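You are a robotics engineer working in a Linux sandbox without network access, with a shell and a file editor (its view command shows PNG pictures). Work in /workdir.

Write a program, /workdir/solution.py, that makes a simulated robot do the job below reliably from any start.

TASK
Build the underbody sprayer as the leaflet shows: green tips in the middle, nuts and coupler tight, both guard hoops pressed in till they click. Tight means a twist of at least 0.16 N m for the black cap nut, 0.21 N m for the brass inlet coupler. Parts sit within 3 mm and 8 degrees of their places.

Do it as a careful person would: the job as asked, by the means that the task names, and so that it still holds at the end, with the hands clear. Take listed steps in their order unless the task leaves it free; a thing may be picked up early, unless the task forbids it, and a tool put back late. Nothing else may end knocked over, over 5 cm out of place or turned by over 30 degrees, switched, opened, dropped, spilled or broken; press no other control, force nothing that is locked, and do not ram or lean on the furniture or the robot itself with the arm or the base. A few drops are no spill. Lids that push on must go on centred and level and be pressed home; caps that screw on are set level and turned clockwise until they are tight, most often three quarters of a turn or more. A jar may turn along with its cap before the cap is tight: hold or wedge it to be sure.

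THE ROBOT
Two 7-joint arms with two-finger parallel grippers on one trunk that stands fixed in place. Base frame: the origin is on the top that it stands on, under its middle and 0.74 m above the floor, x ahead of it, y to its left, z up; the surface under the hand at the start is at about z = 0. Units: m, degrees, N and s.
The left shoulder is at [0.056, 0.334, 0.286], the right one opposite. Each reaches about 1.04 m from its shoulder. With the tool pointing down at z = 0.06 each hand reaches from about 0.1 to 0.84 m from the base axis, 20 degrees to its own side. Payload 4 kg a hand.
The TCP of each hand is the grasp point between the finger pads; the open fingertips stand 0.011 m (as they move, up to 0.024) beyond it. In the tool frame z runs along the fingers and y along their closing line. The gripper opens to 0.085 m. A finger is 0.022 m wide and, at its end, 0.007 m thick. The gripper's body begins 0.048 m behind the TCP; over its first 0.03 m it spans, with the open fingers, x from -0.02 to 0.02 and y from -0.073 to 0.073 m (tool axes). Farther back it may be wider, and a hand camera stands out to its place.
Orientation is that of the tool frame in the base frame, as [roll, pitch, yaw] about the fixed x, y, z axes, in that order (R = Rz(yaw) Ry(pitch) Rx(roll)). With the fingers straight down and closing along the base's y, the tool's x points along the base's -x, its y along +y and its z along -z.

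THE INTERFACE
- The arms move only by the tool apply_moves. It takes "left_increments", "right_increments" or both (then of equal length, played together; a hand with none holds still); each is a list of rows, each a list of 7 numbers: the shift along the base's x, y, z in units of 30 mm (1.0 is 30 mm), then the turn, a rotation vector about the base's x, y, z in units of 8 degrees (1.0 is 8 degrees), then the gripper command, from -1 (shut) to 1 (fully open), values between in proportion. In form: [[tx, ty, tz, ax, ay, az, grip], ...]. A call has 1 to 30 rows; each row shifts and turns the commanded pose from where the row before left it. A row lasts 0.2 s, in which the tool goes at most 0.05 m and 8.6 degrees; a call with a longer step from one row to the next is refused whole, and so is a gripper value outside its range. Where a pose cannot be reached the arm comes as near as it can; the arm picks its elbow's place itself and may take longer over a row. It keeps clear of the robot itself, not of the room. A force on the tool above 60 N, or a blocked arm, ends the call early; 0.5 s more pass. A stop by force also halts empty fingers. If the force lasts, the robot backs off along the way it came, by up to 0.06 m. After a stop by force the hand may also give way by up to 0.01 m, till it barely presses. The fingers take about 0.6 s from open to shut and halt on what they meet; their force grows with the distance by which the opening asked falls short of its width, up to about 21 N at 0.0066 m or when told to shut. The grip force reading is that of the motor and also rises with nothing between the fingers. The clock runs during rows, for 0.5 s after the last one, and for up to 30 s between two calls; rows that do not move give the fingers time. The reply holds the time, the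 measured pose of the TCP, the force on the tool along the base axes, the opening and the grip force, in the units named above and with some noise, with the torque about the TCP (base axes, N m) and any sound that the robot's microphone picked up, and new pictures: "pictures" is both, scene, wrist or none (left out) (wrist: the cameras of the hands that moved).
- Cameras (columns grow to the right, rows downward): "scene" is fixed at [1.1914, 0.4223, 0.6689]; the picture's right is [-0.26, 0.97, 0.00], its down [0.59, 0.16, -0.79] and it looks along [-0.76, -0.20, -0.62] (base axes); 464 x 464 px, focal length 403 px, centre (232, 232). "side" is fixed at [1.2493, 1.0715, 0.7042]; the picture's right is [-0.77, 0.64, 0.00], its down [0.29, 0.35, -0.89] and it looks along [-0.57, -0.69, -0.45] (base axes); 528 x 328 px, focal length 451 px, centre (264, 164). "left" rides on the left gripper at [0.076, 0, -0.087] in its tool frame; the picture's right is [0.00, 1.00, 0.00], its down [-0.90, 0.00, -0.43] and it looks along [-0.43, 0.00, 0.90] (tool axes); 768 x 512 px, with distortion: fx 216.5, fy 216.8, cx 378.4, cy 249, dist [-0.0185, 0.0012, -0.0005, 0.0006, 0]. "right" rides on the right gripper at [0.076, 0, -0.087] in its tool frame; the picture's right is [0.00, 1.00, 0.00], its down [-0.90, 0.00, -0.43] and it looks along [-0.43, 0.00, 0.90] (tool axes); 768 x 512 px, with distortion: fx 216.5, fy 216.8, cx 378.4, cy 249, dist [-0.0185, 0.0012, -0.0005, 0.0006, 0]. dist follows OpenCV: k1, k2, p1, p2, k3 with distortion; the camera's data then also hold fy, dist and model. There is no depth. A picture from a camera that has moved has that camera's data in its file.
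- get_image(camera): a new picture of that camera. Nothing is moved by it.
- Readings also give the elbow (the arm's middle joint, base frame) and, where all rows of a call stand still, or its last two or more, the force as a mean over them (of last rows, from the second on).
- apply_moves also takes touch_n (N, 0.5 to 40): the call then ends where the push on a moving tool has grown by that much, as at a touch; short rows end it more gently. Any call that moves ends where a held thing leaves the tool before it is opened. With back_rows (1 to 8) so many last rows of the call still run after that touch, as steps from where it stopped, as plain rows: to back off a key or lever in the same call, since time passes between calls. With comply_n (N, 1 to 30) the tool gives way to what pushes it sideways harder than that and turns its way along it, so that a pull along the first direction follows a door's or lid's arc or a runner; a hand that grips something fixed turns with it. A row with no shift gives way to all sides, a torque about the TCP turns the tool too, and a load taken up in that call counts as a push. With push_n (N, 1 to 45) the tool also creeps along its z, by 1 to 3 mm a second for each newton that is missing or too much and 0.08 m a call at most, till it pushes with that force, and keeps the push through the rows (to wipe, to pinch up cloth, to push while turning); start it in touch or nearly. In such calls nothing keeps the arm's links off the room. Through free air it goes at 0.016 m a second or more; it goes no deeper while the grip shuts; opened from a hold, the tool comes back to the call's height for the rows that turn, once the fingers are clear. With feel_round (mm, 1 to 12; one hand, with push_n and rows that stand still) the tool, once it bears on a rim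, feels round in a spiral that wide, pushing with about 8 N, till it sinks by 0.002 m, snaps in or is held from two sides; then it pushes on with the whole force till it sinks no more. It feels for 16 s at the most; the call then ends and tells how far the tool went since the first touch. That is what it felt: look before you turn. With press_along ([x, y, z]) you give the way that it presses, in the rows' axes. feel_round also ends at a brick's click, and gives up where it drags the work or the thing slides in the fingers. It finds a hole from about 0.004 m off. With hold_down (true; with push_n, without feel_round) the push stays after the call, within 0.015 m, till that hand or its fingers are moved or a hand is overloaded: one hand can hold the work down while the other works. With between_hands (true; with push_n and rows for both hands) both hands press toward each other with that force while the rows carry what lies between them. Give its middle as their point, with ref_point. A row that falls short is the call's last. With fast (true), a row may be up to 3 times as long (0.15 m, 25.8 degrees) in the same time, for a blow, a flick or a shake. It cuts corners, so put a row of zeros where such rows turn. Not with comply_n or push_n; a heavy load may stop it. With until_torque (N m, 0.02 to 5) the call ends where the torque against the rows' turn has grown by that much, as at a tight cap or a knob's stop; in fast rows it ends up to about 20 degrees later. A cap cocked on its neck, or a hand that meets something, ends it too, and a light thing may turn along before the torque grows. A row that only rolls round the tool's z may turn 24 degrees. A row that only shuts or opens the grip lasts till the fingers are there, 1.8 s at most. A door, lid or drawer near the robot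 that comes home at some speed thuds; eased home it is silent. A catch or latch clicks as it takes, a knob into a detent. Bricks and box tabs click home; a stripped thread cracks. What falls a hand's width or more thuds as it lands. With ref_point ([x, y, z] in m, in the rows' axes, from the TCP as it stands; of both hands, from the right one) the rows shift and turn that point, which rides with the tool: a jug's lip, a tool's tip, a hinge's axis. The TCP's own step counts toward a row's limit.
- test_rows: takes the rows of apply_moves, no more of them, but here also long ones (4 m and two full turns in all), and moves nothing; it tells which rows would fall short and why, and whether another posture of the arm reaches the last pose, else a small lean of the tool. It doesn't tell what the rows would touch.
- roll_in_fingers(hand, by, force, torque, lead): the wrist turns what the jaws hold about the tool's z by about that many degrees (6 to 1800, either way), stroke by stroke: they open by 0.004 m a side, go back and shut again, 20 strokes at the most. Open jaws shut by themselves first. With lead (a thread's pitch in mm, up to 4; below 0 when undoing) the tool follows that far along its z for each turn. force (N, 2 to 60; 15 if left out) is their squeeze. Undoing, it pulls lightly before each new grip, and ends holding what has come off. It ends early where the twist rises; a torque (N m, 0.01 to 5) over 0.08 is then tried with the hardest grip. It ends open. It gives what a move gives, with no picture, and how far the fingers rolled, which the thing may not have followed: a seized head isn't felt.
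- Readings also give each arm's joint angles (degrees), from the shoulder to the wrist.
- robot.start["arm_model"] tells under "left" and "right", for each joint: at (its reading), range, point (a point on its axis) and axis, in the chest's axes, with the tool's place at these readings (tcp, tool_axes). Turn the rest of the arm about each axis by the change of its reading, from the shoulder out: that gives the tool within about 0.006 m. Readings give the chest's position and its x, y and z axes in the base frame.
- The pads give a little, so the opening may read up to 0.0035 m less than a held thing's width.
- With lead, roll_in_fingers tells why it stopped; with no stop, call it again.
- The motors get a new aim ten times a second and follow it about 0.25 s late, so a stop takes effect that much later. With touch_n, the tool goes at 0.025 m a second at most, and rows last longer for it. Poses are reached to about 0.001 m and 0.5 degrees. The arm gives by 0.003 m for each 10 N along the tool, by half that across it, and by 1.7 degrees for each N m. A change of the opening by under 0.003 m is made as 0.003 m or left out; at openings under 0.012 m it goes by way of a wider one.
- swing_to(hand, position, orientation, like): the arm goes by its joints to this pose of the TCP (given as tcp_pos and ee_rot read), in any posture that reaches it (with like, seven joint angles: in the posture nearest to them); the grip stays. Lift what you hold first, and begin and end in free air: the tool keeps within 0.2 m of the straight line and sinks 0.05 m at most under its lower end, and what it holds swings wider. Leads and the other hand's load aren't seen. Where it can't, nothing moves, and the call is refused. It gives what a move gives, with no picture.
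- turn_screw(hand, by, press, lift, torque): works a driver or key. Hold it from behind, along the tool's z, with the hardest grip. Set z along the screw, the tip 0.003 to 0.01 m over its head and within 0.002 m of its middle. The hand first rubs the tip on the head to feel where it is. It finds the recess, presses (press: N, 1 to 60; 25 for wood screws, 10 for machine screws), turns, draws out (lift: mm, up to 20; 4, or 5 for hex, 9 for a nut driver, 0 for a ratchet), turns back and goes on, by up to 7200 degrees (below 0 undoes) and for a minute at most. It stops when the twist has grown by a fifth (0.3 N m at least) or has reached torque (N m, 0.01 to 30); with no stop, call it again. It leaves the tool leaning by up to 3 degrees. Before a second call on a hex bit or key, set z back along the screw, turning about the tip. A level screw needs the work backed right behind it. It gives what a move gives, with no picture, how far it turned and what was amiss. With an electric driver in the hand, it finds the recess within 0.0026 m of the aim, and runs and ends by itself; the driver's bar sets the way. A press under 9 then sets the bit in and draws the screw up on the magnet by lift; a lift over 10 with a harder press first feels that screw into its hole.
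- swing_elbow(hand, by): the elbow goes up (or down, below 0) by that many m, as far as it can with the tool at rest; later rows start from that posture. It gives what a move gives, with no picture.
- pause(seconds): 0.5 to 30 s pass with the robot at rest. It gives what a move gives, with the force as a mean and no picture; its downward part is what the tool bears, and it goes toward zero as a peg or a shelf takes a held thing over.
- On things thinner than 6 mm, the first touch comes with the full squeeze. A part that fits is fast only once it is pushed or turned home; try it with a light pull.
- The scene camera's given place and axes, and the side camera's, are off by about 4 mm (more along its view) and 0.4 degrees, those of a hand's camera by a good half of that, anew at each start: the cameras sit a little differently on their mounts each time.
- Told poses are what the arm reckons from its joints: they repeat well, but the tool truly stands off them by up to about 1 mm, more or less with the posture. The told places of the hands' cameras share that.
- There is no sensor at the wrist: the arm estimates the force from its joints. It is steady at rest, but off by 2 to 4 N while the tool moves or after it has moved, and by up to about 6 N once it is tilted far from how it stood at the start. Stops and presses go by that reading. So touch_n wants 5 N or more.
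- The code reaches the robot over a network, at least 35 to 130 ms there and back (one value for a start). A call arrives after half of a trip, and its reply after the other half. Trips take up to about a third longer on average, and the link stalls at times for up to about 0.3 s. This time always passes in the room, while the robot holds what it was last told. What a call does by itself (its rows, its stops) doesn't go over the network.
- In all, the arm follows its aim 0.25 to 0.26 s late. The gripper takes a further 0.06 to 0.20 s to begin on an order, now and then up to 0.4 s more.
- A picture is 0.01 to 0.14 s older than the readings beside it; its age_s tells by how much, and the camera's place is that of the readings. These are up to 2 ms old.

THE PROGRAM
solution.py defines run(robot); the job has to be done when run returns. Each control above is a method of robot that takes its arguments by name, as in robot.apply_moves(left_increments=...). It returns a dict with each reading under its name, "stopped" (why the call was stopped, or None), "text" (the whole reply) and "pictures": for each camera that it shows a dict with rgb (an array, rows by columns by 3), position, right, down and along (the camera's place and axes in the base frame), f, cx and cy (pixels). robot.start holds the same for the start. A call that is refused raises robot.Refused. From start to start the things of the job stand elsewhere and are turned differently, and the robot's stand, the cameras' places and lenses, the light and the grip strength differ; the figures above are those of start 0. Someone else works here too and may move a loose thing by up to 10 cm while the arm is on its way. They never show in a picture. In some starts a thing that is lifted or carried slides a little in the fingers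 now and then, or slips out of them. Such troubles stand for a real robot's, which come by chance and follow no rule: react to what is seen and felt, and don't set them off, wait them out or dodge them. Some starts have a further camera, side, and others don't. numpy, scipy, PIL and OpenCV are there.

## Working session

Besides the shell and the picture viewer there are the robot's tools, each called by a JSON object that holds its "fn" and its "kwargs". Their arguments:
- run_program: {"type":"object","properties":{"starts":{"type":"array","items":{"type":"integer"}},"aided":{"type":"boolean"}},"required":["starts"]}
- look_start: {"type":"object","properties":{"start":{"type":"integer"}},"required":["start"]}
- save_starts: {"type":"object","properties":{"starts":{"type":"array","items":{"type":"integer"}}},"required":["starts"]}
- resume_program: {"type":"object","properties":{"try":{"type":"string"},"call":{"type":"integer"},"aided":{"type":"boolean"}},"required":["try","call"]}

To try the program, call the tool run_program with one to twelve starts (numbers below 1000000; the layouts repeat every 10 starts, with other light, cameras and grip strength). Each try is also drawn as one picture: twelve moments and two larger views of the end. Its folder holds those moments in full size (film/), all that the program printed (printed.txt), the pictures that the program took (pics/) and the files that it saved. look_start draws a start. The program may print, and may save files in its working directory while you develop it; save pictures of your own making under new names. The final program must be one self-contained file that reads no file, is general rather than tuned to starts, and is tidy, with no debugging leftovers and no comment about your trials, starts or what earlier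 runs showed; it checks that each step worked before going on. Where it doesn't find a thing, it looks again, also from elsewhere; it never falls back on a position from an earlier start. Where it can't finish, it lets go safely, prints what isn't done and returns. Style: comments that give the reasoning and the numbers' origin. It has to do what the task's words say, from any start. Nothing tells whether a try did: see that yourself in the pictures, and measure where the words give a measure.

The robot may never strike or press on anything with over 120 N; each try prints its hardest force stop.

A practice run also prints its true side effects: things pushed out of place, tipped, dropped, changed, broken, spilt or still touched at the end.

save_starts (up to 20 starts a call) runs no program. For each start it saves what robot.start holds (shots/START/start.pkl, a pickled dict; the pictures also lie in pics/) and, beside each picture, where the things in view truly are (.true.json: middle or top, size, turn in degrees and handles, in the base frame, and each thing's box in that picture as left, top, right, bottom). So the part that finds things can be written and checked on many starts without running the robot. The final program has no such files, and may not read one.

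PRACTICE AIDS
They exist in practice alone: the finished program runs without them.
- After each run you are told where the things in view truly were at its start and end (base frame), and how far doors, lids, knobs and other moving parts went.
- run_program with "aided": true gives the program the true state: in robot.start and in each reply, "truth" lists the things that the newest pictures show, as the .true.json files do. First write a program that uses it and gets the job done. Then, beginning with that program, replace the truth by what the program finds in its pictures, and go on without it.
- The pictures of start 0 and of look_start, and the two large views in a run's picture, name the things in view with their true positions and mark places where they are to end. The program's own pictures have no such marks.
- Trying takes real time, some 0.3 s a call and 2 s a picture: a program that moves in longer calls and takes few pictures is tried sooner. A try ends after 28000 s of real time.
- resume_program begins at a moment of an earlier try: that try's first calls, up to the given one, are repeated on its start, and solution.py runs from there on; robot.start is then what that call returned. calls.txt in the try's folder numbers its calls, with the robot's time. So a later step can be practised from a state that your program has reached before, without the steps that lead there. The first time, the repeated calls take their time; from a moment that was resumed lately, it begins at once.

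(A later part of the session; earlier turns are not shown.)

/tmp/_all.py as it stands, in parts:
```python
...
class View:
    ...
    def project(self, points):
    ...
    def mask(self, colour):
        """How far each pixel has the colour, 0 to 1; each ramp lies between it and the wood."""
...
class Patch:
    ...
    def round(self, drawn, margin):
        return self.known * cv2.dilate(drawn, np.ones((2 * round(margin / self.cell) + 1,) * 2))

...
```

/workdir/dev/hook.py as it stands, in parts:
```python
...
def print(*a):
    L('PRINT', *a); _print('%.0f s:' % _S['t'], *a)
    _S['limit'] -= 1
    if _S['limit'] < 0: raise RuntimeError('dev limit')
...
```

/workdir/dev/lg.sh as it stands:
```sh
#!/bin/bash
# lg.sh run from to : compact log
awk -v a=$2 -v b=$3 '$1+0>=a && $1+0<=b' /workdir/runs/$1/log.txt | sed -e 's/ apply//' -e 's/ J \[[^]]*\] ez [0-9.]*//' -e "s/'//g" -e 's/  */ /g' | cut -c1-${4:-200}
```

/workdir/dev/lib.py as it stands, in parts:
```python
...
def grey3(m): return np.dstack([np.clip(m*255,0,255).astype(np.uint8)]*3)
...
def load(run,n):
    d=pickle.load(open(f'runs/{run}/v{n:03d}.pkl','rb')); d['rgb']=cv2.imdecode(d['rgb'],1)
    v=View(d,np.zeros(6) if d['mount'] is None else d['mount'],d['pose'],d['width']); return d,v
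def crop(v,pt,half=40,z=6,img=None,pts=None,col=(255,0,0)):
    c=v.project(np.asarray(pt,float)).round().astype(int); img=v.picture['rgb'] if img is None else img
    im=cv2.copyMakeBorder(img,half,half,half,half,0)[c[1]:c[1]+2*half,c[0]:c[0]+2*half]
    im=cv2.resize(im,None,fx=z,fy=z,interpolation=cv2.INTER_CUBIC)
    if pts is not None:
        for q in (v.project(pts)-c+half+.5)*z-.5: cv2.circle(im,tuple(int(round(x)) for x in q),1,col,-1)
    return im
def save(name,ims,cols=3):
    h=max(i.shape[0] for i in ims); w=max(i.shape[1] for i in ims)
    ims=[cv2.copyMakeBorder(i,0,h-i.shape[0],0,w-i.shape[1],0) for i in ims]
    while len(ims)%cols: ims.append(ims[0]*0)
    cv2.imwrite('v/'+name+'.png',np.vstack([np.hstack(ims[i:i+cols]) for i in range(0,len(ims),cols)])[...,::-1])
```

{"fn": "run_program", "kwargs": {"starts": [50,51,52,53,54,55,56,57,58,59], "aided": true}}

```text
start 50: the program ran to its end; ended at 1158 s after 772 calls; force stops 0; side effects: none; picture: runs/018_start50/film.png
truly, at the start (base frame, m): spray bar middle [0.39, 0.21, 0.039], turned 179.0 degrees; blue strainer middle [0.767, 0.335, 0.016], turned 61.0 degrees; yellow spray tip middle [0.722, 0.274, 0.016], turned -90.0 degrees; blue strainer middle [0.665, 0.332, 0.016], turned 132.0 degrees; green spray tip middle [0.722, 0.222, 0.016], turned -90.0 degrees; blue strainer middle [0.776, 0.191, 0.02], turned -173.0 degrees; green spray tip middle [0.756, 0.086, 0.015], turned -4.0 degrees; blue strainer middle [0.765, 0.246, 0.02], turned 151.0 degrees; yellow spray tip middle [0.722, 0.17, 0.016], turned -90.0 degrees; red strainer middle [0.759, 0.003, 0.016], turned 93.0 degrees; black cap nut middle [0.666, 0.274, 0.017], turned -90.0 degrees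; black cap nut middle [0.716, 0.338, 0.013], turned 39.0 degrees; black cap nut middle [0.651, 0.195, 0.017], turned -46.0 degrees; black cap nut middle [0.666, 0.118, 0.017], turned -90.0 degrees; brass inlet coupler middle [0.565, 0.037, 0.016], turned -64.0 degrees; orange guard hoop middle [0.137, 0.177, 0.053], turned -175.0 degrees
truly, at the end (base frame, m): spray bar middle [0.385, 0.208, 0.039], turned 175.0 degrees; blue strainer middle [0.518, 0.208, 0.07], turned 46.0 degrees; yellow spray tip middle [0.256, 0.232, 0.091], turned -114.0 degrees; blue strainer middle [0.432, 0.215, 0.07], turned 108.0 degrees; green spray tip middle [0.432, 0.215, 0.091], turned -103.0 degrees; blue strainer middle [0.255, 0.232, 0.07], turned 71.0 degrees; green spray tip middle [0.341, 0.223, 0.091], turned -9.0 degrees; blue strainer middle [0.341, 0.223, 0.071], turned 138.0 degrees; yellow spray tip middle [0.518, 0.207, 0.091], turned -96.0 degrees; red strainer middle [0.382, 0.163, 0.07], turned 87.0 degrees; black cap nut middle [0.341, 0.224, 0.081], turned 0.0 degrees; black cap nut middle [0.255, 0.232, 0.08], turned 45.0 degrees; black cap nut middle [0.432, 0.216, 0.08], turned -70.0 degrees; black cap nut middle [0.518, 0.208, 0.08], turned -94.0 degrees; brass inlet coupler middle [0.381, 0.162, 0.091], turned -114.0 degrees; orange guard hoop middle [0.208, 0.225, 0.079], turned 175.0 degrees
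1158 s: The sprayer is built.
wall 2920 s, sim 1158 s, 95 pictures

start 51: the program ran to its end; ended at 1183 s after 729 calls; force stops 0; side effects: none; picture: runs/018_start51/film.png
truly, at the start (base frame, m): spray bar middle [0.405, 0.18, 0.039], turned -179.0 degrees; blue strainer middle [0.778, 0.274, 0.02], turned -90.0 degrees; yellow spray tip middle [0.743, 0.341, 0.011], turned 161.0 degrees; blue strainer middle [0.64, 0.23, 0.02], turned 53.0 degrees; green spray tip middle [0.734, 0.243, 0.012], turned -154.0 degrees; blue strainer middle [0.781, 0.328, 0.016], turned -93.0 degrees; green spray tip middle [0.743, 0.102, 0.015], turned 158.0 degrees; blue strainer middle [0.756, 0.181, 0.02], turned 62.0 degrees; yellow spray tip middle [0.722, 0.17, 0.016], turned -90.0 degrees; red strainer middle [0.769, -0.003, 0.016], turned -65.0 degrees; black cap nut middle [0.635, 0.343, 0.013], turned 124.0 degrees; black cap nut middle [0.652, 0.285, 0.017], turned 163.0 degrees; black cap nut middle [0.666, 0.17, 0.017], turned -90.0 degrees; black cap nut middle [0.666, 0.118, 0.017], turned -90.0 degrees; brass inlet coupler middle [0.571, 0.063, 0.016], turned 113.0 degrees; orange guard hoop middle [0.138, 0.147, 0.053], turned 171.0 degrees
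truly, at the end (base frame, m): spray bar middle [0.401, 0.18, 0.039], turned 179.0 degrees; blue strainer middle [0.269, 0.193, 0.07], turned 177.0 degrees; yellow spray tip middle [0.533, 0.19, 0.091], turned 138.0 degrees; blue strainer middle [0.533, 0.19, 0.071], turned 41.0 degrees; green spray tip middle [0.356, 0.192, 0.091], turned 54.0 degrees; blue strainer middle [0.356, 0.192, 0.07], turned -126.0 degrees; green spray tip middle [0.447, 0.191, 0.091], turned 154.0 degrees; blue strainer middle [0.447, 0.19, 0.07], turned 49.0 degrees; yellow spray tip middle [0.269, 0.192, 0.091], turned -113.0 degrees; red strainer middle [0.401, 0.134, 0.07], turned -69.0 degrees; black cap nut middle [0.534, 0.19, 0.081], turned -179.0 degrees; black cap nut middle [0.27, 0.193, 0.08], turned 126.0 degrees; black cap nut middle [0.448, 0.191, 0.08], turned -114.0 degrees; black cap nut middle [0.356, 0.192, 0.08], turned -118.0 degrees; brass inlet coupler middle [0.401, 0.134, 0.091], turned 95.0 degrees; orange guard hoop middle [0.579, 0.177, 0.079], turned 180.0 degrees
1183 s: The sprayer is built.
wall 2871 s, sim 1183 s, 101 pictures

start 52: the program ran to its end; ended at 1142 s after 690 calls; force stops 0; side effects: none; picture: runs/018_start52/film.png
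truly, at the start (base frame, m): spray bar middle [0.392, 0.236, 0.039], turned 18.0 degrees; blue strainer middle [0.778, 0.274, 0.02], turned -90.0 degrees; yellow spray tip middle [0.722, 0.274, 0.016], turned -90.0 degrees; blue strainer middle [0.739, 0.342, 0.016], turned -130.0 degrees; green spray tip middle [0.722, 0.222, 0.016], turned -90.0 degrees; blue strainer middle [0.778, 0.17, 0.02], turned -90.0 degrees; green spray tip middle [0.722, 0.118, 0.016], turned -90.0 degrees; blue strainer middle [0.778, 0.118, 0.02], turned -90.0 degrees; yellow spray tip middle [0.722, 0.17, 0.016], turned -90.0 degrees; red strainer middle [0.755, 0.043, 0.02], turned -135.0 degrees; black cap nut middle [0.666, 0.274, 0.017], turned -90.0 degrees; black cap nut middle [0.666, 0.325, 0.013], turned -90.0 degrees; black cap nut middle [0.666, 0.17, 0.017], turned -90.0 degrees; black cap nut middle [0.666, 0.118, 0.017], turned -90.0 degrees; brass inlet coupler middle [0.595, 0.03, 0.016], turned -23.0 degrees; orange guard hoop middle [0.14, 0.162, 0.053], turned 177.0 degrees
truly, at the end (base frame, m): spray bar middle [0.401, 0.239, 0.039], turned 13.0 degrees; blue strainer middle [0.276, 0.198, 0.07], turned -176.0 degrees; yellow spray tip middle [0.276, 0.198, 0.091], turned -125.0 degrees; blue strainer middle [0.533, 0.255, 0.07], turned -148.0 degrees; green spray tip middle [0.448, 0.237, 0.091], turned -96.0 degrees; blue strainer middle [0.448, 0.237, 0.071], turned -95.0 degrees; green spray tip middle [0.359, 0.217, 0.091], turned -96.0 degrees; blue strainer middle [0.359, 0.217, 0.071], turned -96.0 degrees; yellow spray tip middle [0.533, 0.255, 0.091], turned -99.0 degrees; red strainer middle [0.392, 0.283, 0.07], turned -133.0 degrees; black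 cap nut middle [0.359, 0.217, 0.081], turned -35.0 degrees; black cap nut middle [0.275, 0.198, 0.08], turned -50.0 degrees; black cap nut middle [0.533, 0.256, 0.08], turned -113.0 degrees; black cap nut middle [0.449, 0.237, 0.081], turned -5.0 degrees; brass inlet coupler middle [0.391, 0.284, 0.091], turned 63.0 degrees; orange guard hoop middle [0.228, 0.2, 0.079], turned -167.0 degrees
1142 s: The sprayer is built.
wall 3019 s, sim 1142 s, 97 pictures

start 53: the program ran to its end; ended at 1149 s after 718 calls; force stops 0; side effects: none; picture: runs/018_start53/film.png
truly, at the start (base frame, m): spray bar middle [0.41, 0.117, 0.039], turned -177.0 degrees; blue strainer middle [0.752, 0.263, 0.02], turned 4.0 degrees; yellow spray tip middle [0.714, 0.279, 0.015], turned -168.0 degrees; blue strainer middle [0.778, 0.216, 0.02], turned -88.0 degrees; green spray tip middle [0.722, 0.214, 0.016], turned -88.0 degrees; blue strainer middle [0.78, 0.164, 0.02], turned -88.0 degrees; green spray tip middle [0.756, 0.053, 0.015], turned 22.0 degrees; blue strainer middle [0.781, 0.112, 0.02], turned -88.0 degrees; yellow spray tip middle [0.724, 0.162, 0.016], turned -88.0 degrees; red strainer middle [0.778, 0.326, 0.016], turned 24.0 degrees; black cap nut middle [0.664, 0.265, 0.017], turned -88.0 degrees; black cap nut middle [0.666, 0.213, 0.017], turned -88.0 degrees; black cap nut middle [0.668, 0.161, 0.017], turned -88.0 degrees; black cap nut middle [0.669, 0.109, 0.017], turned -88.0 degrees; brass inlet coupler middle [0.684, 0.005, 0.017], turned -97.0 degrees; orange guard hoop middle [0.143, 0.173, 0.053], turned -167.0 degrees
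truly, at the end (base frame, m): spray bar middle [0.41, 0.117, 0.039], turned -178.0 degrees; blue strainer middle [0.542, 0.132, 0.07], turned -8.0 degrees; yellow spray tip middle [0.278, 0.124, 0.091], turned 10.0 degrees; blue strainer middle [0.456, 0.129, 0.07], turned -106.0 degrees; green spray tip middle [0.455, 0.129, 0.091], turned -111.0 degrees; blue strainer middle [0.364, 0.128, 0.071], turned -109.0 degrees; green spray tip middle [0.364, 0.127, 0.091], turned 0.0 degrees; blue strainer middle [0.278, 0.124, 0.071], turned -140.0 degrees; yellow spray tip middle [0.542, 0.133, 0.091], turned -101.0 degrees; red strainer middle [0.411, 0.071, 0.07], turned -21.0 degrees; black cap nut middle [0.278, 0.125, 0.081], turned -7.0 degrees; black cap nut middle [0.456, 0.13, 0.08], turned -123.0 degrees; black cap nut middle [0.364, 0.127, 0.081], turned -19.0 degrees; black cap nut middle [0.542, 0.132, 0.08], turned -105.0 degrees; brass inlet coupler middle [0.412, 0.071, 0.091], turned 26.0 degrees; orange guard hoop middle [0.232, 0.112, 0.079], turned -179.0 degrees
1149 s: The sprayer is built.
wall 2797 s, sim 1149 s, 101 pictures

start 54: the program ran to its end; ended at 1135 s after 726 calls; force stops 0; side effects: none; picture: runs/018_start54/film.png
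truly, at the start (base frame, m): spray bar middle [0.408, 0.187, 0.039], turned -9.0 degrees; blue strainer middle [0.787, 0.338, 0.016], turned -14.0 degrees; yellow spray tip middle [0.747, 0.317, 0.011], turned 8.0 degrees; blue strainer middle [0.75, 0.256, 0.02], turned -116.0 degrees; green spray tip middle [0.722, 0.222, 0.016], turned -90.0 degrees; blue strainer middle [0.769, 0.135, 0.02], turned -27.0 degrees; green spray tip middle [0.722, 0.118, 0.016], turned -90.0 degrees; blue strainer middle [0.635, 0.321, 0.016], turned -28.0 degrees; yellow spray tip middle [0.722, 0.17, 0.016], turned -90.0 degrees; red strainer middle [0.788, 0.007, 0.016], turned 8.0 degrees; black cap nut middle [0.666, 0.274, 0.017], turned -90.0 degrees; black cap nut middle [0.666, 0.222, 0.017], turned -90.0 degrees; black cap nut middle [0.666, 0.17, 0.017], turned -90.0 degrees; black cap nut middle [0.666, 0.118, 0.017], turned -90.0 degrees; brass inlet coupler middle [0.665, -0.077, 0.016], turned -24.0 degrees; orange guard hoop middle [0.154, 0.162, 0.053], turned 173.0 degrees
truly, at the end (base frame, m): spray bar middle [0.409, 0.187, 0.039], turned -10.0 degrees; blue strainer middle [0.362, 0.184, 0.071], turned -45.0 degrees; yellow spray tip middle [0.278, 0.198, 0.091], turned -26.0 degrees; blue strainer middle [0.452, 0.167, 0.07], turned -128.0 degrees; green spray tip middle [0.453, 0.167, 0.091], turned -103.0 degrees; blue strainer middle [0.278, 0.199, 0.07], turned -90.0 degrees; green spray tip middle [0.362, 0.184, 0.091], turned -117.0 degrees; blue strainer middle [0.537, 0.152, 0.071], turned -48.0 degrees; yellow spray tip middle [0.537, 0.152, 0.091], turned -100.0 degrees; red strainer middle [0.418, 0.231, 0.07], turned -17.0 degrees; black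 cap nut middle [0.277, 0.199, 0.08], turned -82.0 degrees; black cap nut middle [0.453, 0.167, 0.08], turned -111.0 degrees; black cap nut middle [0.362, 0.183, 0.081], turned -26.0 degrees; black cap nut middle [0.537, 0.151, 0.081], turned -18.0 degrees; brass inlet coupler middle [0.418, 0.232, 0.091], turned 72.0 degrees; orange guard hoop middle [0.234, 0.219, 0.079], turned 170.0 degrees
1135 s: The sprayer is built.
wall 2827 s, sim 1135 s, 97 pictures

start 55: the program ran to its end; ended at 1209 s after 735 calls; force stops 0; side effects: none; picture: runs/018_start55/film.png
truly, at the start (base frame, m): spray bar middle [0.401, 0.284, 0.039], turned 9.0 degrees; blue strainer middle [0.684, 0.216, 0.02], turned 35.0 degrees; yellow spray tip middle [0.722, 0.274, 0.016], turned -90.0 degrees; blue strainer middle [0.728, 0.321, 0.016], turned -60.0 degrees; green spray tip middle [0.754, 0.215, 0.015], turned -86.0 degrees; blue strainer middle [0.77, 0.155, 0.02], turned 90.0 degrees; green spray tip middle [0.722, 0.118, 0.016], turned -90.0 degrees; blue strainer middle [0.778, 0.118, 0.02], turned -90.0 degrees; yellow spray tip middle [0.722, 0.17, 0.016], turned -90.0 degrees; red strainer middle [0.778, 0.066, 0.02], turned -90.0 degrees; black cap nut middle [0.666, 0.274, 0.017], turned -90.0 degrees; black cap nut middle [0.674, 0.339, 0.013], turned 132.0 degrees; black cap nut middle [0.666, 0.17, 0.017], turned -90.0 degrees; black cap nut middle [0.666, 0.118, 0.017], turned -90.0 degrees; brass inlet coupler middle [0.693, -0.069, 0.016], turned -95.0 degrees; orange guard hoop middle [0.139, 0.176, 0.053], turned 174.0 degrees
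truly, at the end (base frame, m): spray bar middle [0.408, 0.289, 0.039], turned 8.0 degrees; blue strainer middle [0.541, 0.295, 0.07], turned 33.0 degrees; yellow spray tip middle [0.28, 0.259, 0.091], turned -102.0 degrees; blue strainer middle [0.456, 0.283, 0.07], turned -71.0 degrees; green spray tip middle [0.365, 0.271, 0.091], turned -118.0 degrees; blue strainer middle [0.364, 0.271, 0.07], turned 89.0 degrees; green spray tip middle [0.456, 0.283, 0.091], turned -82.0 degrees; blue strainer middle [0.279, 0.259, 0.07], turned -2.0 degrees; yellow spray tip middle [0.541, 0.296, 0.091], turned -92.0 degrees; red strainer middle [0.402, 0.334, 0.07], turned -92.0 degrees; black cap nut middle [0.364, 0.271, 0.08], turned -65.0 degrees; black cap nut middle [0.279, 0.259, 0.08], turned 101.0 degrees; black cap nut middle [0.54, 0.295, 0.08], turned -101.0 degrees; black cap nut middle [0.455, 0.284, 0.08], turned -94.0 degrees; brass inlet coupler middle [0.402, 0.335, 0.091], turned 76.0 degrees; orange guard hoop middle [0.584, 0.314, 0.079], turned -172.0 degrees
865 s: Trying again: the brass coupler is not where it was.
1209 s: The sprayer is built.
wall 2964 s, sim 1209 s, 104 pictures

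start 56: the program ran to its end; ended at 1372 s after 808 calls; force stops 0; side effects: none; picture: runs/018_start56/film.png
truly, at the start (base frame, m): spray bar middle [0.416, 0.072, 0.039], turned 176.0 degrees; blue strainer middle [0.707, 0.33, 0.016], turned 89.0 degrees; yellow spray tip middle [0.646, 0.341, 0.011], turned 131.0 degrees; blue strainer middle [0.778, 0.222, 0.02], turned -90.0 degrees; green spray tip middle [0.739, 0.242, 0.012], turned 155.0 degrees; blue strainer middle [0.778, 0.17, 0.02], turned -90.0 degrees; green spray tip middle [0.722, 0.119, 0.016], turned -90.0 degrees; blue strainer middle [0.762, 0.132, 0.02], turned -152.0 degrees; yellow spray tip middle [0.722, 0.17, 0.016], turned -90.0 degrees; red strainer middle [0.776, 0.091, 0.02], turned 32.0 degrees; black cap nut middle [0.666, 0.274, 0.017], turned -90.0 degrees; black cap nut middle [0.666, 0.222, 0.017], turned -90.0 degrees; black cap nut middle [0.666, 0.17, 0.017], turned -90.0 degrees; black cap nut middle [0.666, 0.118, 0.017], turned -90.0 degrees; brass inlet coupler middle [0.707, 0.091, 0.02], turned 123.0 degrees; orange guard hoop middle [0.153, 0.158, 0.053], turned -171.0 degrees
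truly, at the end (base frame, m): spray bar middle [0.416, 0.081, 0.039], turned 166.0 degrees; blue strainer middle [0.548, 0.06, 0.071], turned 46.0 degrees; yellow spray tip middle [0.547, 0.059, 0.091], turned 89.0 degrees; blue strainer middle [0.465, 0.08, 0.07], turned -121.0 degrees; green spray tip middle [0.376, 0.104, 0.091], turned 112.0 degrees; blue strainer middle [0.375, 0.104, 0.07], turned -131.0 degrees; green spray tip middle [0.465, 0.08, 0.091], turned -52.0 degrees; blue strainer middle [0.292, 0.124, 0.07], turned 166.0 degrees; yellow spray tip middle [0.291, 0.124, 0.091], turned -144.0 degrees; red strainer middle [0.405, 0.037, 0.07], turned 7.0 degrees; black cap nut middle [0.292, 0.125, 0.08], turned -164.0 degrees; black cap nut middle [0.464, 0.081, 0.08], turned -135.0 degrees; black cap nut middle [0.375, 0.104, 0.08], turned -139.0 degrees; black cap nut middle [0.547, 0.06, 0.081], turned -34.0 degrees; brass inlet coupler middle [0.405, 0.036, 0.091], turned -134.0 degrees; orange guard hoop middle [0.589, 0.037, 0.079], turned 166.0 degrees
1063 s: Trying again: the brass coupler would not go in.
1120 s: Trying again: a move ended early (stopped in row 8 (left hand): the held thing left the tool; the commanded pose is now the measured one).
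1372 s: The sprayer is built.
wall 3625 s, sim 1372 s, 121 pictures

start 57: the program ran to its end; ended at 1167 s after 795 calls; force stops 0; side effects: none; picture: runs/018_start57/film.png
truly, at the start (base frame, m): spray bar middle [0.295, 0.188, 0.039], turned -174.0 degrees; blue strainer middle [0.678, 0.274, 0.02], turned -90.0 degrees; yellow spray tip middle [0.622, 0.274, 0.016], turned -90.0 degrees; blue strainer middle [0.662, 0.332, 0.016], turned 1.0 degrees; green spray tip middle [0.641, 0.225, 0.015], turned 109.0 degrees; blue strainer middle [0.553, 0.336, 0.016], turned 114.0 degrees; green spray tip middle [0.628, 0.098, 0.015], turned 108.0 degrees; blue strainer middle [0.613, 0.333, 0.016], turned 76.0 degrees; yellow spray tip middle [0.622, 0.17, 0.016], turned -90.0 degrees; red strainer middle [0.678, 0.066, 0.02], turned -90.0 degrees; black cap nut middle [0.576, 0.282, 0.017], turned -57.0 degrees; black cap nut middle [0.566, 0.222, 0.017], turned -90.0 degrees; black cap nut middle [0.566, 0.17, 0.017], turned -90.0 degrees; black cap nut middle [0.566, 0.118, 0.017], turned -90.0 degrees; brass inlet coupler middle [0.48, 0.062, 0.016], turned -20.0 degrees; orange guard hoop middle [0.043, 0.191, 0.053], turned -172.0 degrees
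truly, at the end (base frame, m): spray bar middle [0.295, 0.187, 0.039], turned -176.0 degrees; blue strainer middle [0.162, 0.188, 0.07], turned -143.0 degrees; yellow spray tip middle [0.162, 0.188, 0.091], turned -145.0 degrees; blue strainer middle [0.248, 0.195, 0.07], turned -41.0 degrees; green spray tip middle [0.339, 0.202, 0.091], turned 85.0 degrees; blue strainer middle [0.425, 0.209, 0.071], turned 91.0 degrees; green spray tip middle [0.248, 0.195, 0.091], turned 85.0 degrees; blue strainer middle [0.34, 0.202, 0.07], turned 43.0 degrees; yellow spray tip middle [0.425, 0.21, 0.091], turned -93.0 degrees; red strainer middle [0.298, 0.142, 0.07], turned -112.0 degrees; black cap nut middle [0.163, 0.189, 0.08], turned -111.0 degrees; black cap nut middle [0.426, 0.21, 0.081], turned -21.0 degrees; black cap nut middle [0.34, 0.203, 0.08], turned -128.0 degrees; black cap nut middle [0.248, 0.196, 0.08], turned -113.0 degrees; brass inlet coupler middle [0.299, 0.141, 0.091], turned -127.0 degrees; orange guard hoop middle [0.118, 0.174, 0.079], turned -175.0 degrees
410 s: Trying again: the black nut is not where it was.
1094 s: Trying again: the orange hoop is not seen in its seat.
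1128 s: Trying again: no orange hoop is found within reach.
1167 s: The sprayer is built.
wall 3075 s, sim 1167 s, 122 pictures

start 58: the program ran to its end; ended at 1308 s after 791 calls; force stops 0; side effects: none; picture: runs/018_start58/film.png
truly, at the start (base frame, m): spray bar middle [0.405, 0.258, 0.039], turned -17.0 degrees; blue strainer middle [0.761, 0.297, 0.02], turned 65.0 degrees; yellow spray tip middle [0.722, 0.274, 0.016], turned -90.0 degrees; blue strainer middle [0.653, 0.32, 0.016], turned 69.0 degrees; green spray tip middle [0.713, 0.186, 0.012], turned 120.0 degrees; blue strainer middle [0.785, 0.0, 0.016], turned -60.0 degrees; green spray tip middle [0.746, 0.111, 0.015], turned -84.0 degrees; blue strainer middle [0.778, 0.118, 0.02], turned -90.0 degrees; yellow spray tip middle [0.707, 0.163, 0.015], turned 143.0 degrees; red strainer middle [0.758, 0.218, 0.02], turned 171.0 degrees; black cap nut middle [0.785, 0.342, 0.013], turned 6.0 degrees; black cap nut middle [0.666, 0.222, 0.017], turned -90.0 degrees; black cap nut middle [0.666, 0.17, 0.017], turned -90.0 degrees; black cap nut middle [0.666, 0.118, 0.017], turned -90.0 degrees; brass inlet coupler middle [0.653, 0.001, 0.016], turned 8.0 degrees; orange guard hoop middle [0.136, 0.134, 0.053], turned 170.0 degrees
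truly, at the end (base frame, m): spray bar middle [0.411, 0.256, 0.039], turned -24.0 degrees; blue strainer middle [0.448, 0.227, 0.07], turned 59.0 degrees; yellow spray tip middle [0.526, 0.191, 0.091], turned -109.0 degrees; blue strainer middle [0.526, 0.191, 0.07], turned 41.0 degrees; green spray tip middle [0.365, 0.265, 0.091], turned 149.0 degrees; blue strainer middle [0.286, 0.3, 0.071], turned -148.0 degrees; green spray tip middle [0.448, 0.227, 0.091], turned -83.0 degrees; blue strainer middle [0.365, 0.265, 0.07], turned -90.0 degrees; yellow spray tip middle [0.287, 0.3, 0.091], turned 55.0 degrees; red strainer middle [0.43, 0.297, 0.07], turned 162.0 degrees; black cap nut middle [0.286, 0.3, 0.081], turned -128.0 degrees; black cap nut middle [0.526, 0.191, 0.08], turned -124.0 degrees; black cap nut middle [0.364, 0.264, 0.08], turned -106.0 degrees; black cap nut middle [0.448, 0.226, 0.08], turned -106.0 degrees; brass inlet coupler middle [0.43, 0.298, 0.091], turned 63.0 degrees; orange guard hoop middle [0.249, 0.33, 0.079], turned -24.0 degrees
107 s: Trying again: the blue strainer is not where it was.
182 s: Trying again: the seat for the blue strainer is not clearly seen.
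1308 s: The sprayer is built.
wall 3126 s, sim 1308 s, 119 pictures

start 59: the program ran to its end; ended at 1101 s after 707 calls; force stops 0; side effects: none; picture: runs/018_start59/film.png
truly, at the start (base frame, m): spray bar middle [0.404, 0.198, 0.039], turned 172.0 degrees; blue strainer middle [0.75, 0.328, 0.016], turned 102.0 degrees; yellow spray tip middle [0.722, 0.274, 0.016], turned -90.0 degrees; blue strainer middle [0.756, 0.24, 0.02], turned 12.0 degrees; green spray tip middle [0.722, 0.222, 0.016], turned -90.0 degrees; blue strainer middle [0.77, 0.005, 0.009], turned 166.0 degrees; green spray tip middle [0.742, 0.089, 0.015], turned 19.0 degrees; blue strainer middle [0.778, 0.118, 0.02], turned -90.0 degrees; yellow spray tip middle [0.722, 0.17, 0.016], turned -90.0 degrees; red strainer middle [0.655, 0.342, 0.016], turned 137.0 degrees; black cap nut middle [0.705, 0.328, 0.013], turned -89.0 degrees; black cap nut middle [0.666, 0.222, 0.017], turned -90.0 degrees; black cap nut middle [0.666, 0.17, 0.017], turned -90.0 degrees; black cap nut middle [0.666, 0.118, 0.017], turned -90.0 degrees; brass inlet coupler middle [0.541, 0.059, 0.016], turned 167.0 degrees; orange guard hoop middle [0.152, 0.185, 0.053], turned 174.0 degrees
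truly, at the end (base frame, m): spray bar middle [0.398, 0.191, 0.039], turned 169.0 degrees; blue strainer middle [0.531, 0.177, 0.07], turned 80.0 degrees; yellow spray tip middle [0.271, 0.227, 0.091], turned -115.0 degrees; blue strainer middle [0.445, 0.194, 0.07], turned 0.0 degrees; green spray tip middle [0.445, 0.194, 0.091], turned -104.0 degrees; blue strainer middle [0.271, 0.228, 0.07], turned 77.0 degrees; green spray tip middle [0.356, 0.211, 0.091], turned 15.0 degrees; blue strainer middle [0.355, 0.211, 0.07], turned -97.0 degrees; yellow spray tip middle [0.531, 0.177, 0.091], turned -105.0 degrees; red strainer middle [0.39, 0.147, 0.07], turned 102.0 degrees; black cap nut middle [0.271, 0.228, 0.08], turned -55.0 degrees; black cap nut middle [0.53, 0.178, 0.08], turned -116.0 degrees; black cap nut middle [0.356, 0.211, 0.08], turned -109.0 degrees; black cap nut middle [0.446, 0.194, 0.08], turned -123.0 degrees; brass inlet coupler middle [0.39, 0.146, 0.091], turned 43.0 degrees; orange guard hoop middle [0.573, 0.158, 0.079], turned 169.0 degrees
1101 s: The sprayer is built.
wall 2851 s, sim 1101 s, 99 pictures
```

```bash
cd /workdir && dev/lg.sh 018_start57 1000 1170 190 | grep -v " #\|edges\|best" | head -70
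```

```text
1002.1 VIEW 85
1006.8 VIEW 86
1009.4 VIEW 87
1013.0 VIEW 88
1014.5 VIEW 89
1017.0 VIEW 90
1017.0 SURVEY bar [ 0.2945 0.1875 -175.4495] tray [0.6198 0.1699 0.1149] leaflet [ 0.265 -0.061 -176. ] mount [-0.1352 2.1066 1.0497 -0.9695 -0.7428 -1.234 ]
1017.0 orange hoop [-6.7 183.1 74.0] yaw 8 tilt 0 score 0.70
1017.0 orange hoop [42.9 191.0 74.0] yaw 9 tilt 0 score 0.66
1017.0 TAKE orange hoop [-6.7 183.1 74.0] yaw 8 tilt 0 score 0.70 pose [-5.9 177.4 93.3 -81.6 -14.0 0.0] open 20.0 cost 1.0 for (-178, 0)
1019.9 VIEW 91
1019.9 REPLAN orange hoop [-6.8 185.4 74.0] yaw 9 tilt 0 score 0.70 pose [-5.9 179.6 95.8 -81.3 -14.0 0.0] open 20.0 cost 1.8
1021.2 VIEW 92
1021.2 identify orange hoop [-7.5 188.4 74.0] yaw 9 tilt 0 score 0.75
1028.6 PUT orange hoop (-178, 0)
1032.5 VIEW 93
1032.5 INHAND orange hoop shift 9.2 0.5 0.0 score 0.79 TRUE off -250.0 285.2 100.8 tilt 0
1032.5 LOCATE orange hoop [472.0 201.4 102.0] yaw -175 tilt 0 score 0.00 off bar model 0.1 -0.2 0.0
1040.0 INSERTED True above rest -0.7 nudge -0.4 0.6
1043.8 VIEW 94
1043.8 SEEN orange hoop [472.1 201.3 102.0] yaw -175 tilt 0 score 0.92
1058.4 DONE orange hoop (-178, 0) turned 0
1060.2 VIEW 95
1064.8 VIEW 96
1067.5 VIEW 97
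1067.5 SURVEY bar [ 0.2944 0.1875 -175.4668] tray [0.6198 0.1699 0.1149] leaflet [ 0.265 -0.061 -176. ] mount [-0.1352 2.1066 1.0497 -0.9695 -0.7428 -1.234 ]
1067.5 orange hoop [42.9 191.0 74.0] yaw 9 tilt 0 score 0.66
1067.5 TAKE orange hoop [42.9 191.0 74.0] yaw 9 tilt 0 score 0.66 pose [44.2 182.5 92.4 -81.4 -21.0 0.0] open 20.0 cost 1.4 for (178, 0)
1071.1 VIEW 98
1071.1 REPLAN orange hoop [42.9 191.7 74.0] yaw 8 tilt 0 score 0.66 pose [44.2 183.2 92.4 -81.5 -21.0 0.0] open 20.0 cost 1.4
1072.5 VIEW 99
1072.5 identify orange hoop [42.7 191.5 74.0] yaw 8 tilt 0 score 0.83
1080.0 PUT orange hoop (178, 0)
1082.2 VIEW 100
1082.2 INHAND orange hoop shift 12.6 0.8 0.0 score 0.74 TRUE off 0.9 0.5 -0.5 tilt 21
1082.2 LOCATE orange hoop [117.2 173.3 102.0] yaw -176 tilt 0 score 0.00 off bar model 0.2 -0.1 0.0
1090.7 INSERTED True above rest -1.0 nudge 0.2 0.7
1094.5 VIEW 101
1094.5 SEEN None
1094.5 PRINT Trying again: the orange hoop is not seen in its seat.
1098.3 VIEW 102
1103.0 VIEW 103
1105.6 VIEW 104
1109.3 VIEW 105
1110.7 VIEW 106
1113.3 VIEW 107
1115.8 VIEW 108
1117.9 VIEW 109
1120.0 VIEW 110
1121.7 VIEW 111
1123.5 VIEW 112
1125.5 VIEW 113
1125.5 SURVEY bar [ 0.2943 0.1875 -175.478 ] tray [0.6198 0.1699 0.1149] leaflet [ 0.265 -0.061 -176. ] mount [-0.1352 2.1066 1.0497 -0.9695 -0.7428 -1.234 ]
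1128.0 VIEW 114
1128.0 SEEN orange hoop [117.5 174.4 102.0] yaw -176 tilt 0 score 0.87
1128.0 PRINT Trying again: no orange hoop is found within reach.
1131.8 VIEW 115
1136.5 VIEW 116
1139.1 VIEW 117
1142.9 VIEW 118
1144.4 VIEW 119
1146.0 VIEW 120
1146.0 SURVEY bar [ 0.2945 0.1878 -175.4744] tray [0.6198 0.1699 0.1149] leaflet [ 0.265 -0.061 -176. ] mount [-0.1352 2.1066 1.0497 -0.9695 -0.7428 -1.234 ]
1148.9 VIEW 121
1148.9 SEEN orange hoop [117.7 173.5 102.0] yaw -176 tilt 0 score 0.51
1164.5 DONE orange hoop (178, 0) turned 0
1167.4 PRINT The sprayer is built.
```

View /workdir/runs/018_start57/film.png

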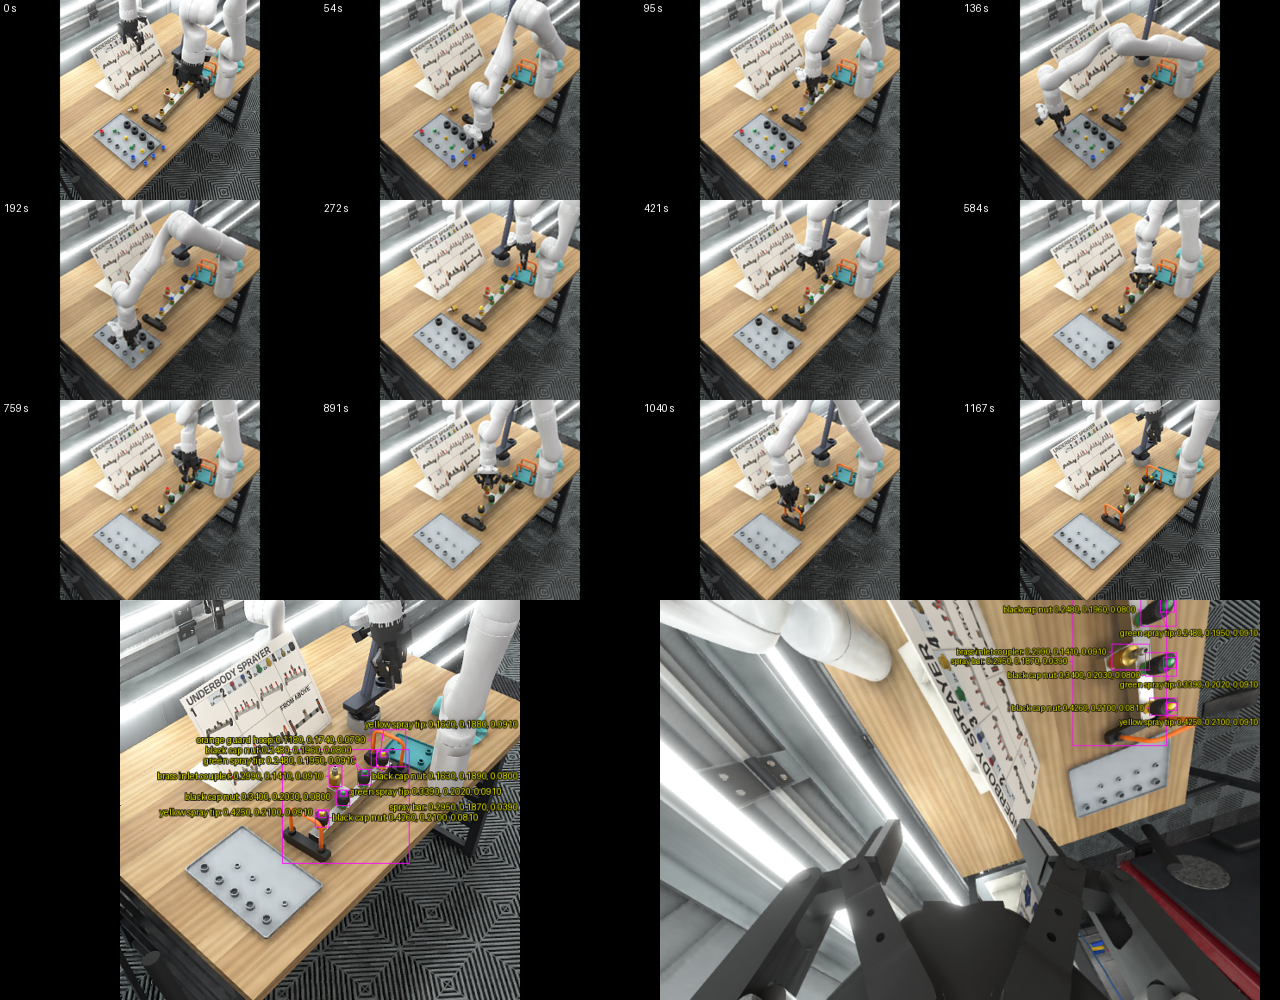

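```bash
cd /workdir && cat > /tmp/t.py <<'E'
exec(open('dev/lib.py').read())
ims=[]
for n,mid in (101,(.1175,.174,.102)),(114,(.1175,.174,.102)),(121,(.1175,.174,.102)),(91,(-.007,.185,.074)),(92,(-.007,.185,.074)):
    d,v=load('018_start57',n); mid=np.array(mid)
    ims.append(np.vstack([crop(v,mid,130,1.5),crop(v,mid,130,1.5,grey3(v.mask('orange'))),crop(v,mid,130,1.5,grey3(np.clip((v.u+.1)*2,0,1)))]))
    c=v.project(mid+[0,0,.025]).round().astype(int); print(n,d['pose'],v.u[c[1],c[0]-4:c[0]+5],v.v[c[1],c[0]],v.light[c[1],c[0]],d['rgb'][c[1],c[0]])
save('a',ims,5)
E
python3 /tmp/t.py
```

```text
101 [  0.112   0.235   0.207 -85.4    -6.7     0.1  ] [0.105 0.066 0.034 0.013 0.011 0.02  0.044 0.092 0.137] -0.27386394023895266 1.223939 [255 250 188]
114 [  0.112   0.234   0.207 -85.6    -6.9    -0.1  ] [0.268 0.223 0.203 0.208 0.208 0.203 0.22  0.257 0.297] -0.3102829742431641 1.0448005 [248 197 142]
121 [  0.113   0.235   0.208 -85.5    -7.2     0.1  ] [0.271 0.234 0.204 0.19  0.181 0.188 0.209 0.24  0.27 ] -0.28200301408767703 1.0924287 [230 190 141]
91 [ -0.013   0.22    0.187 -81.5    -6.8    -0.1  ] [0.315 0.271 0.24  0.224 0.219 0.22  0.237 0.263 0.262] -0.33441328883171084 1.0464758 [255 202 143]
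92 [ -0.006   0.18    0.14  -81.4   -14.3    -0.2  ] [0.622 0.583 0.534 0.502 0.475 0.455 0.466 0.499 0.514] -0.5038488495349884 0.8958659 [255 153  90]
```

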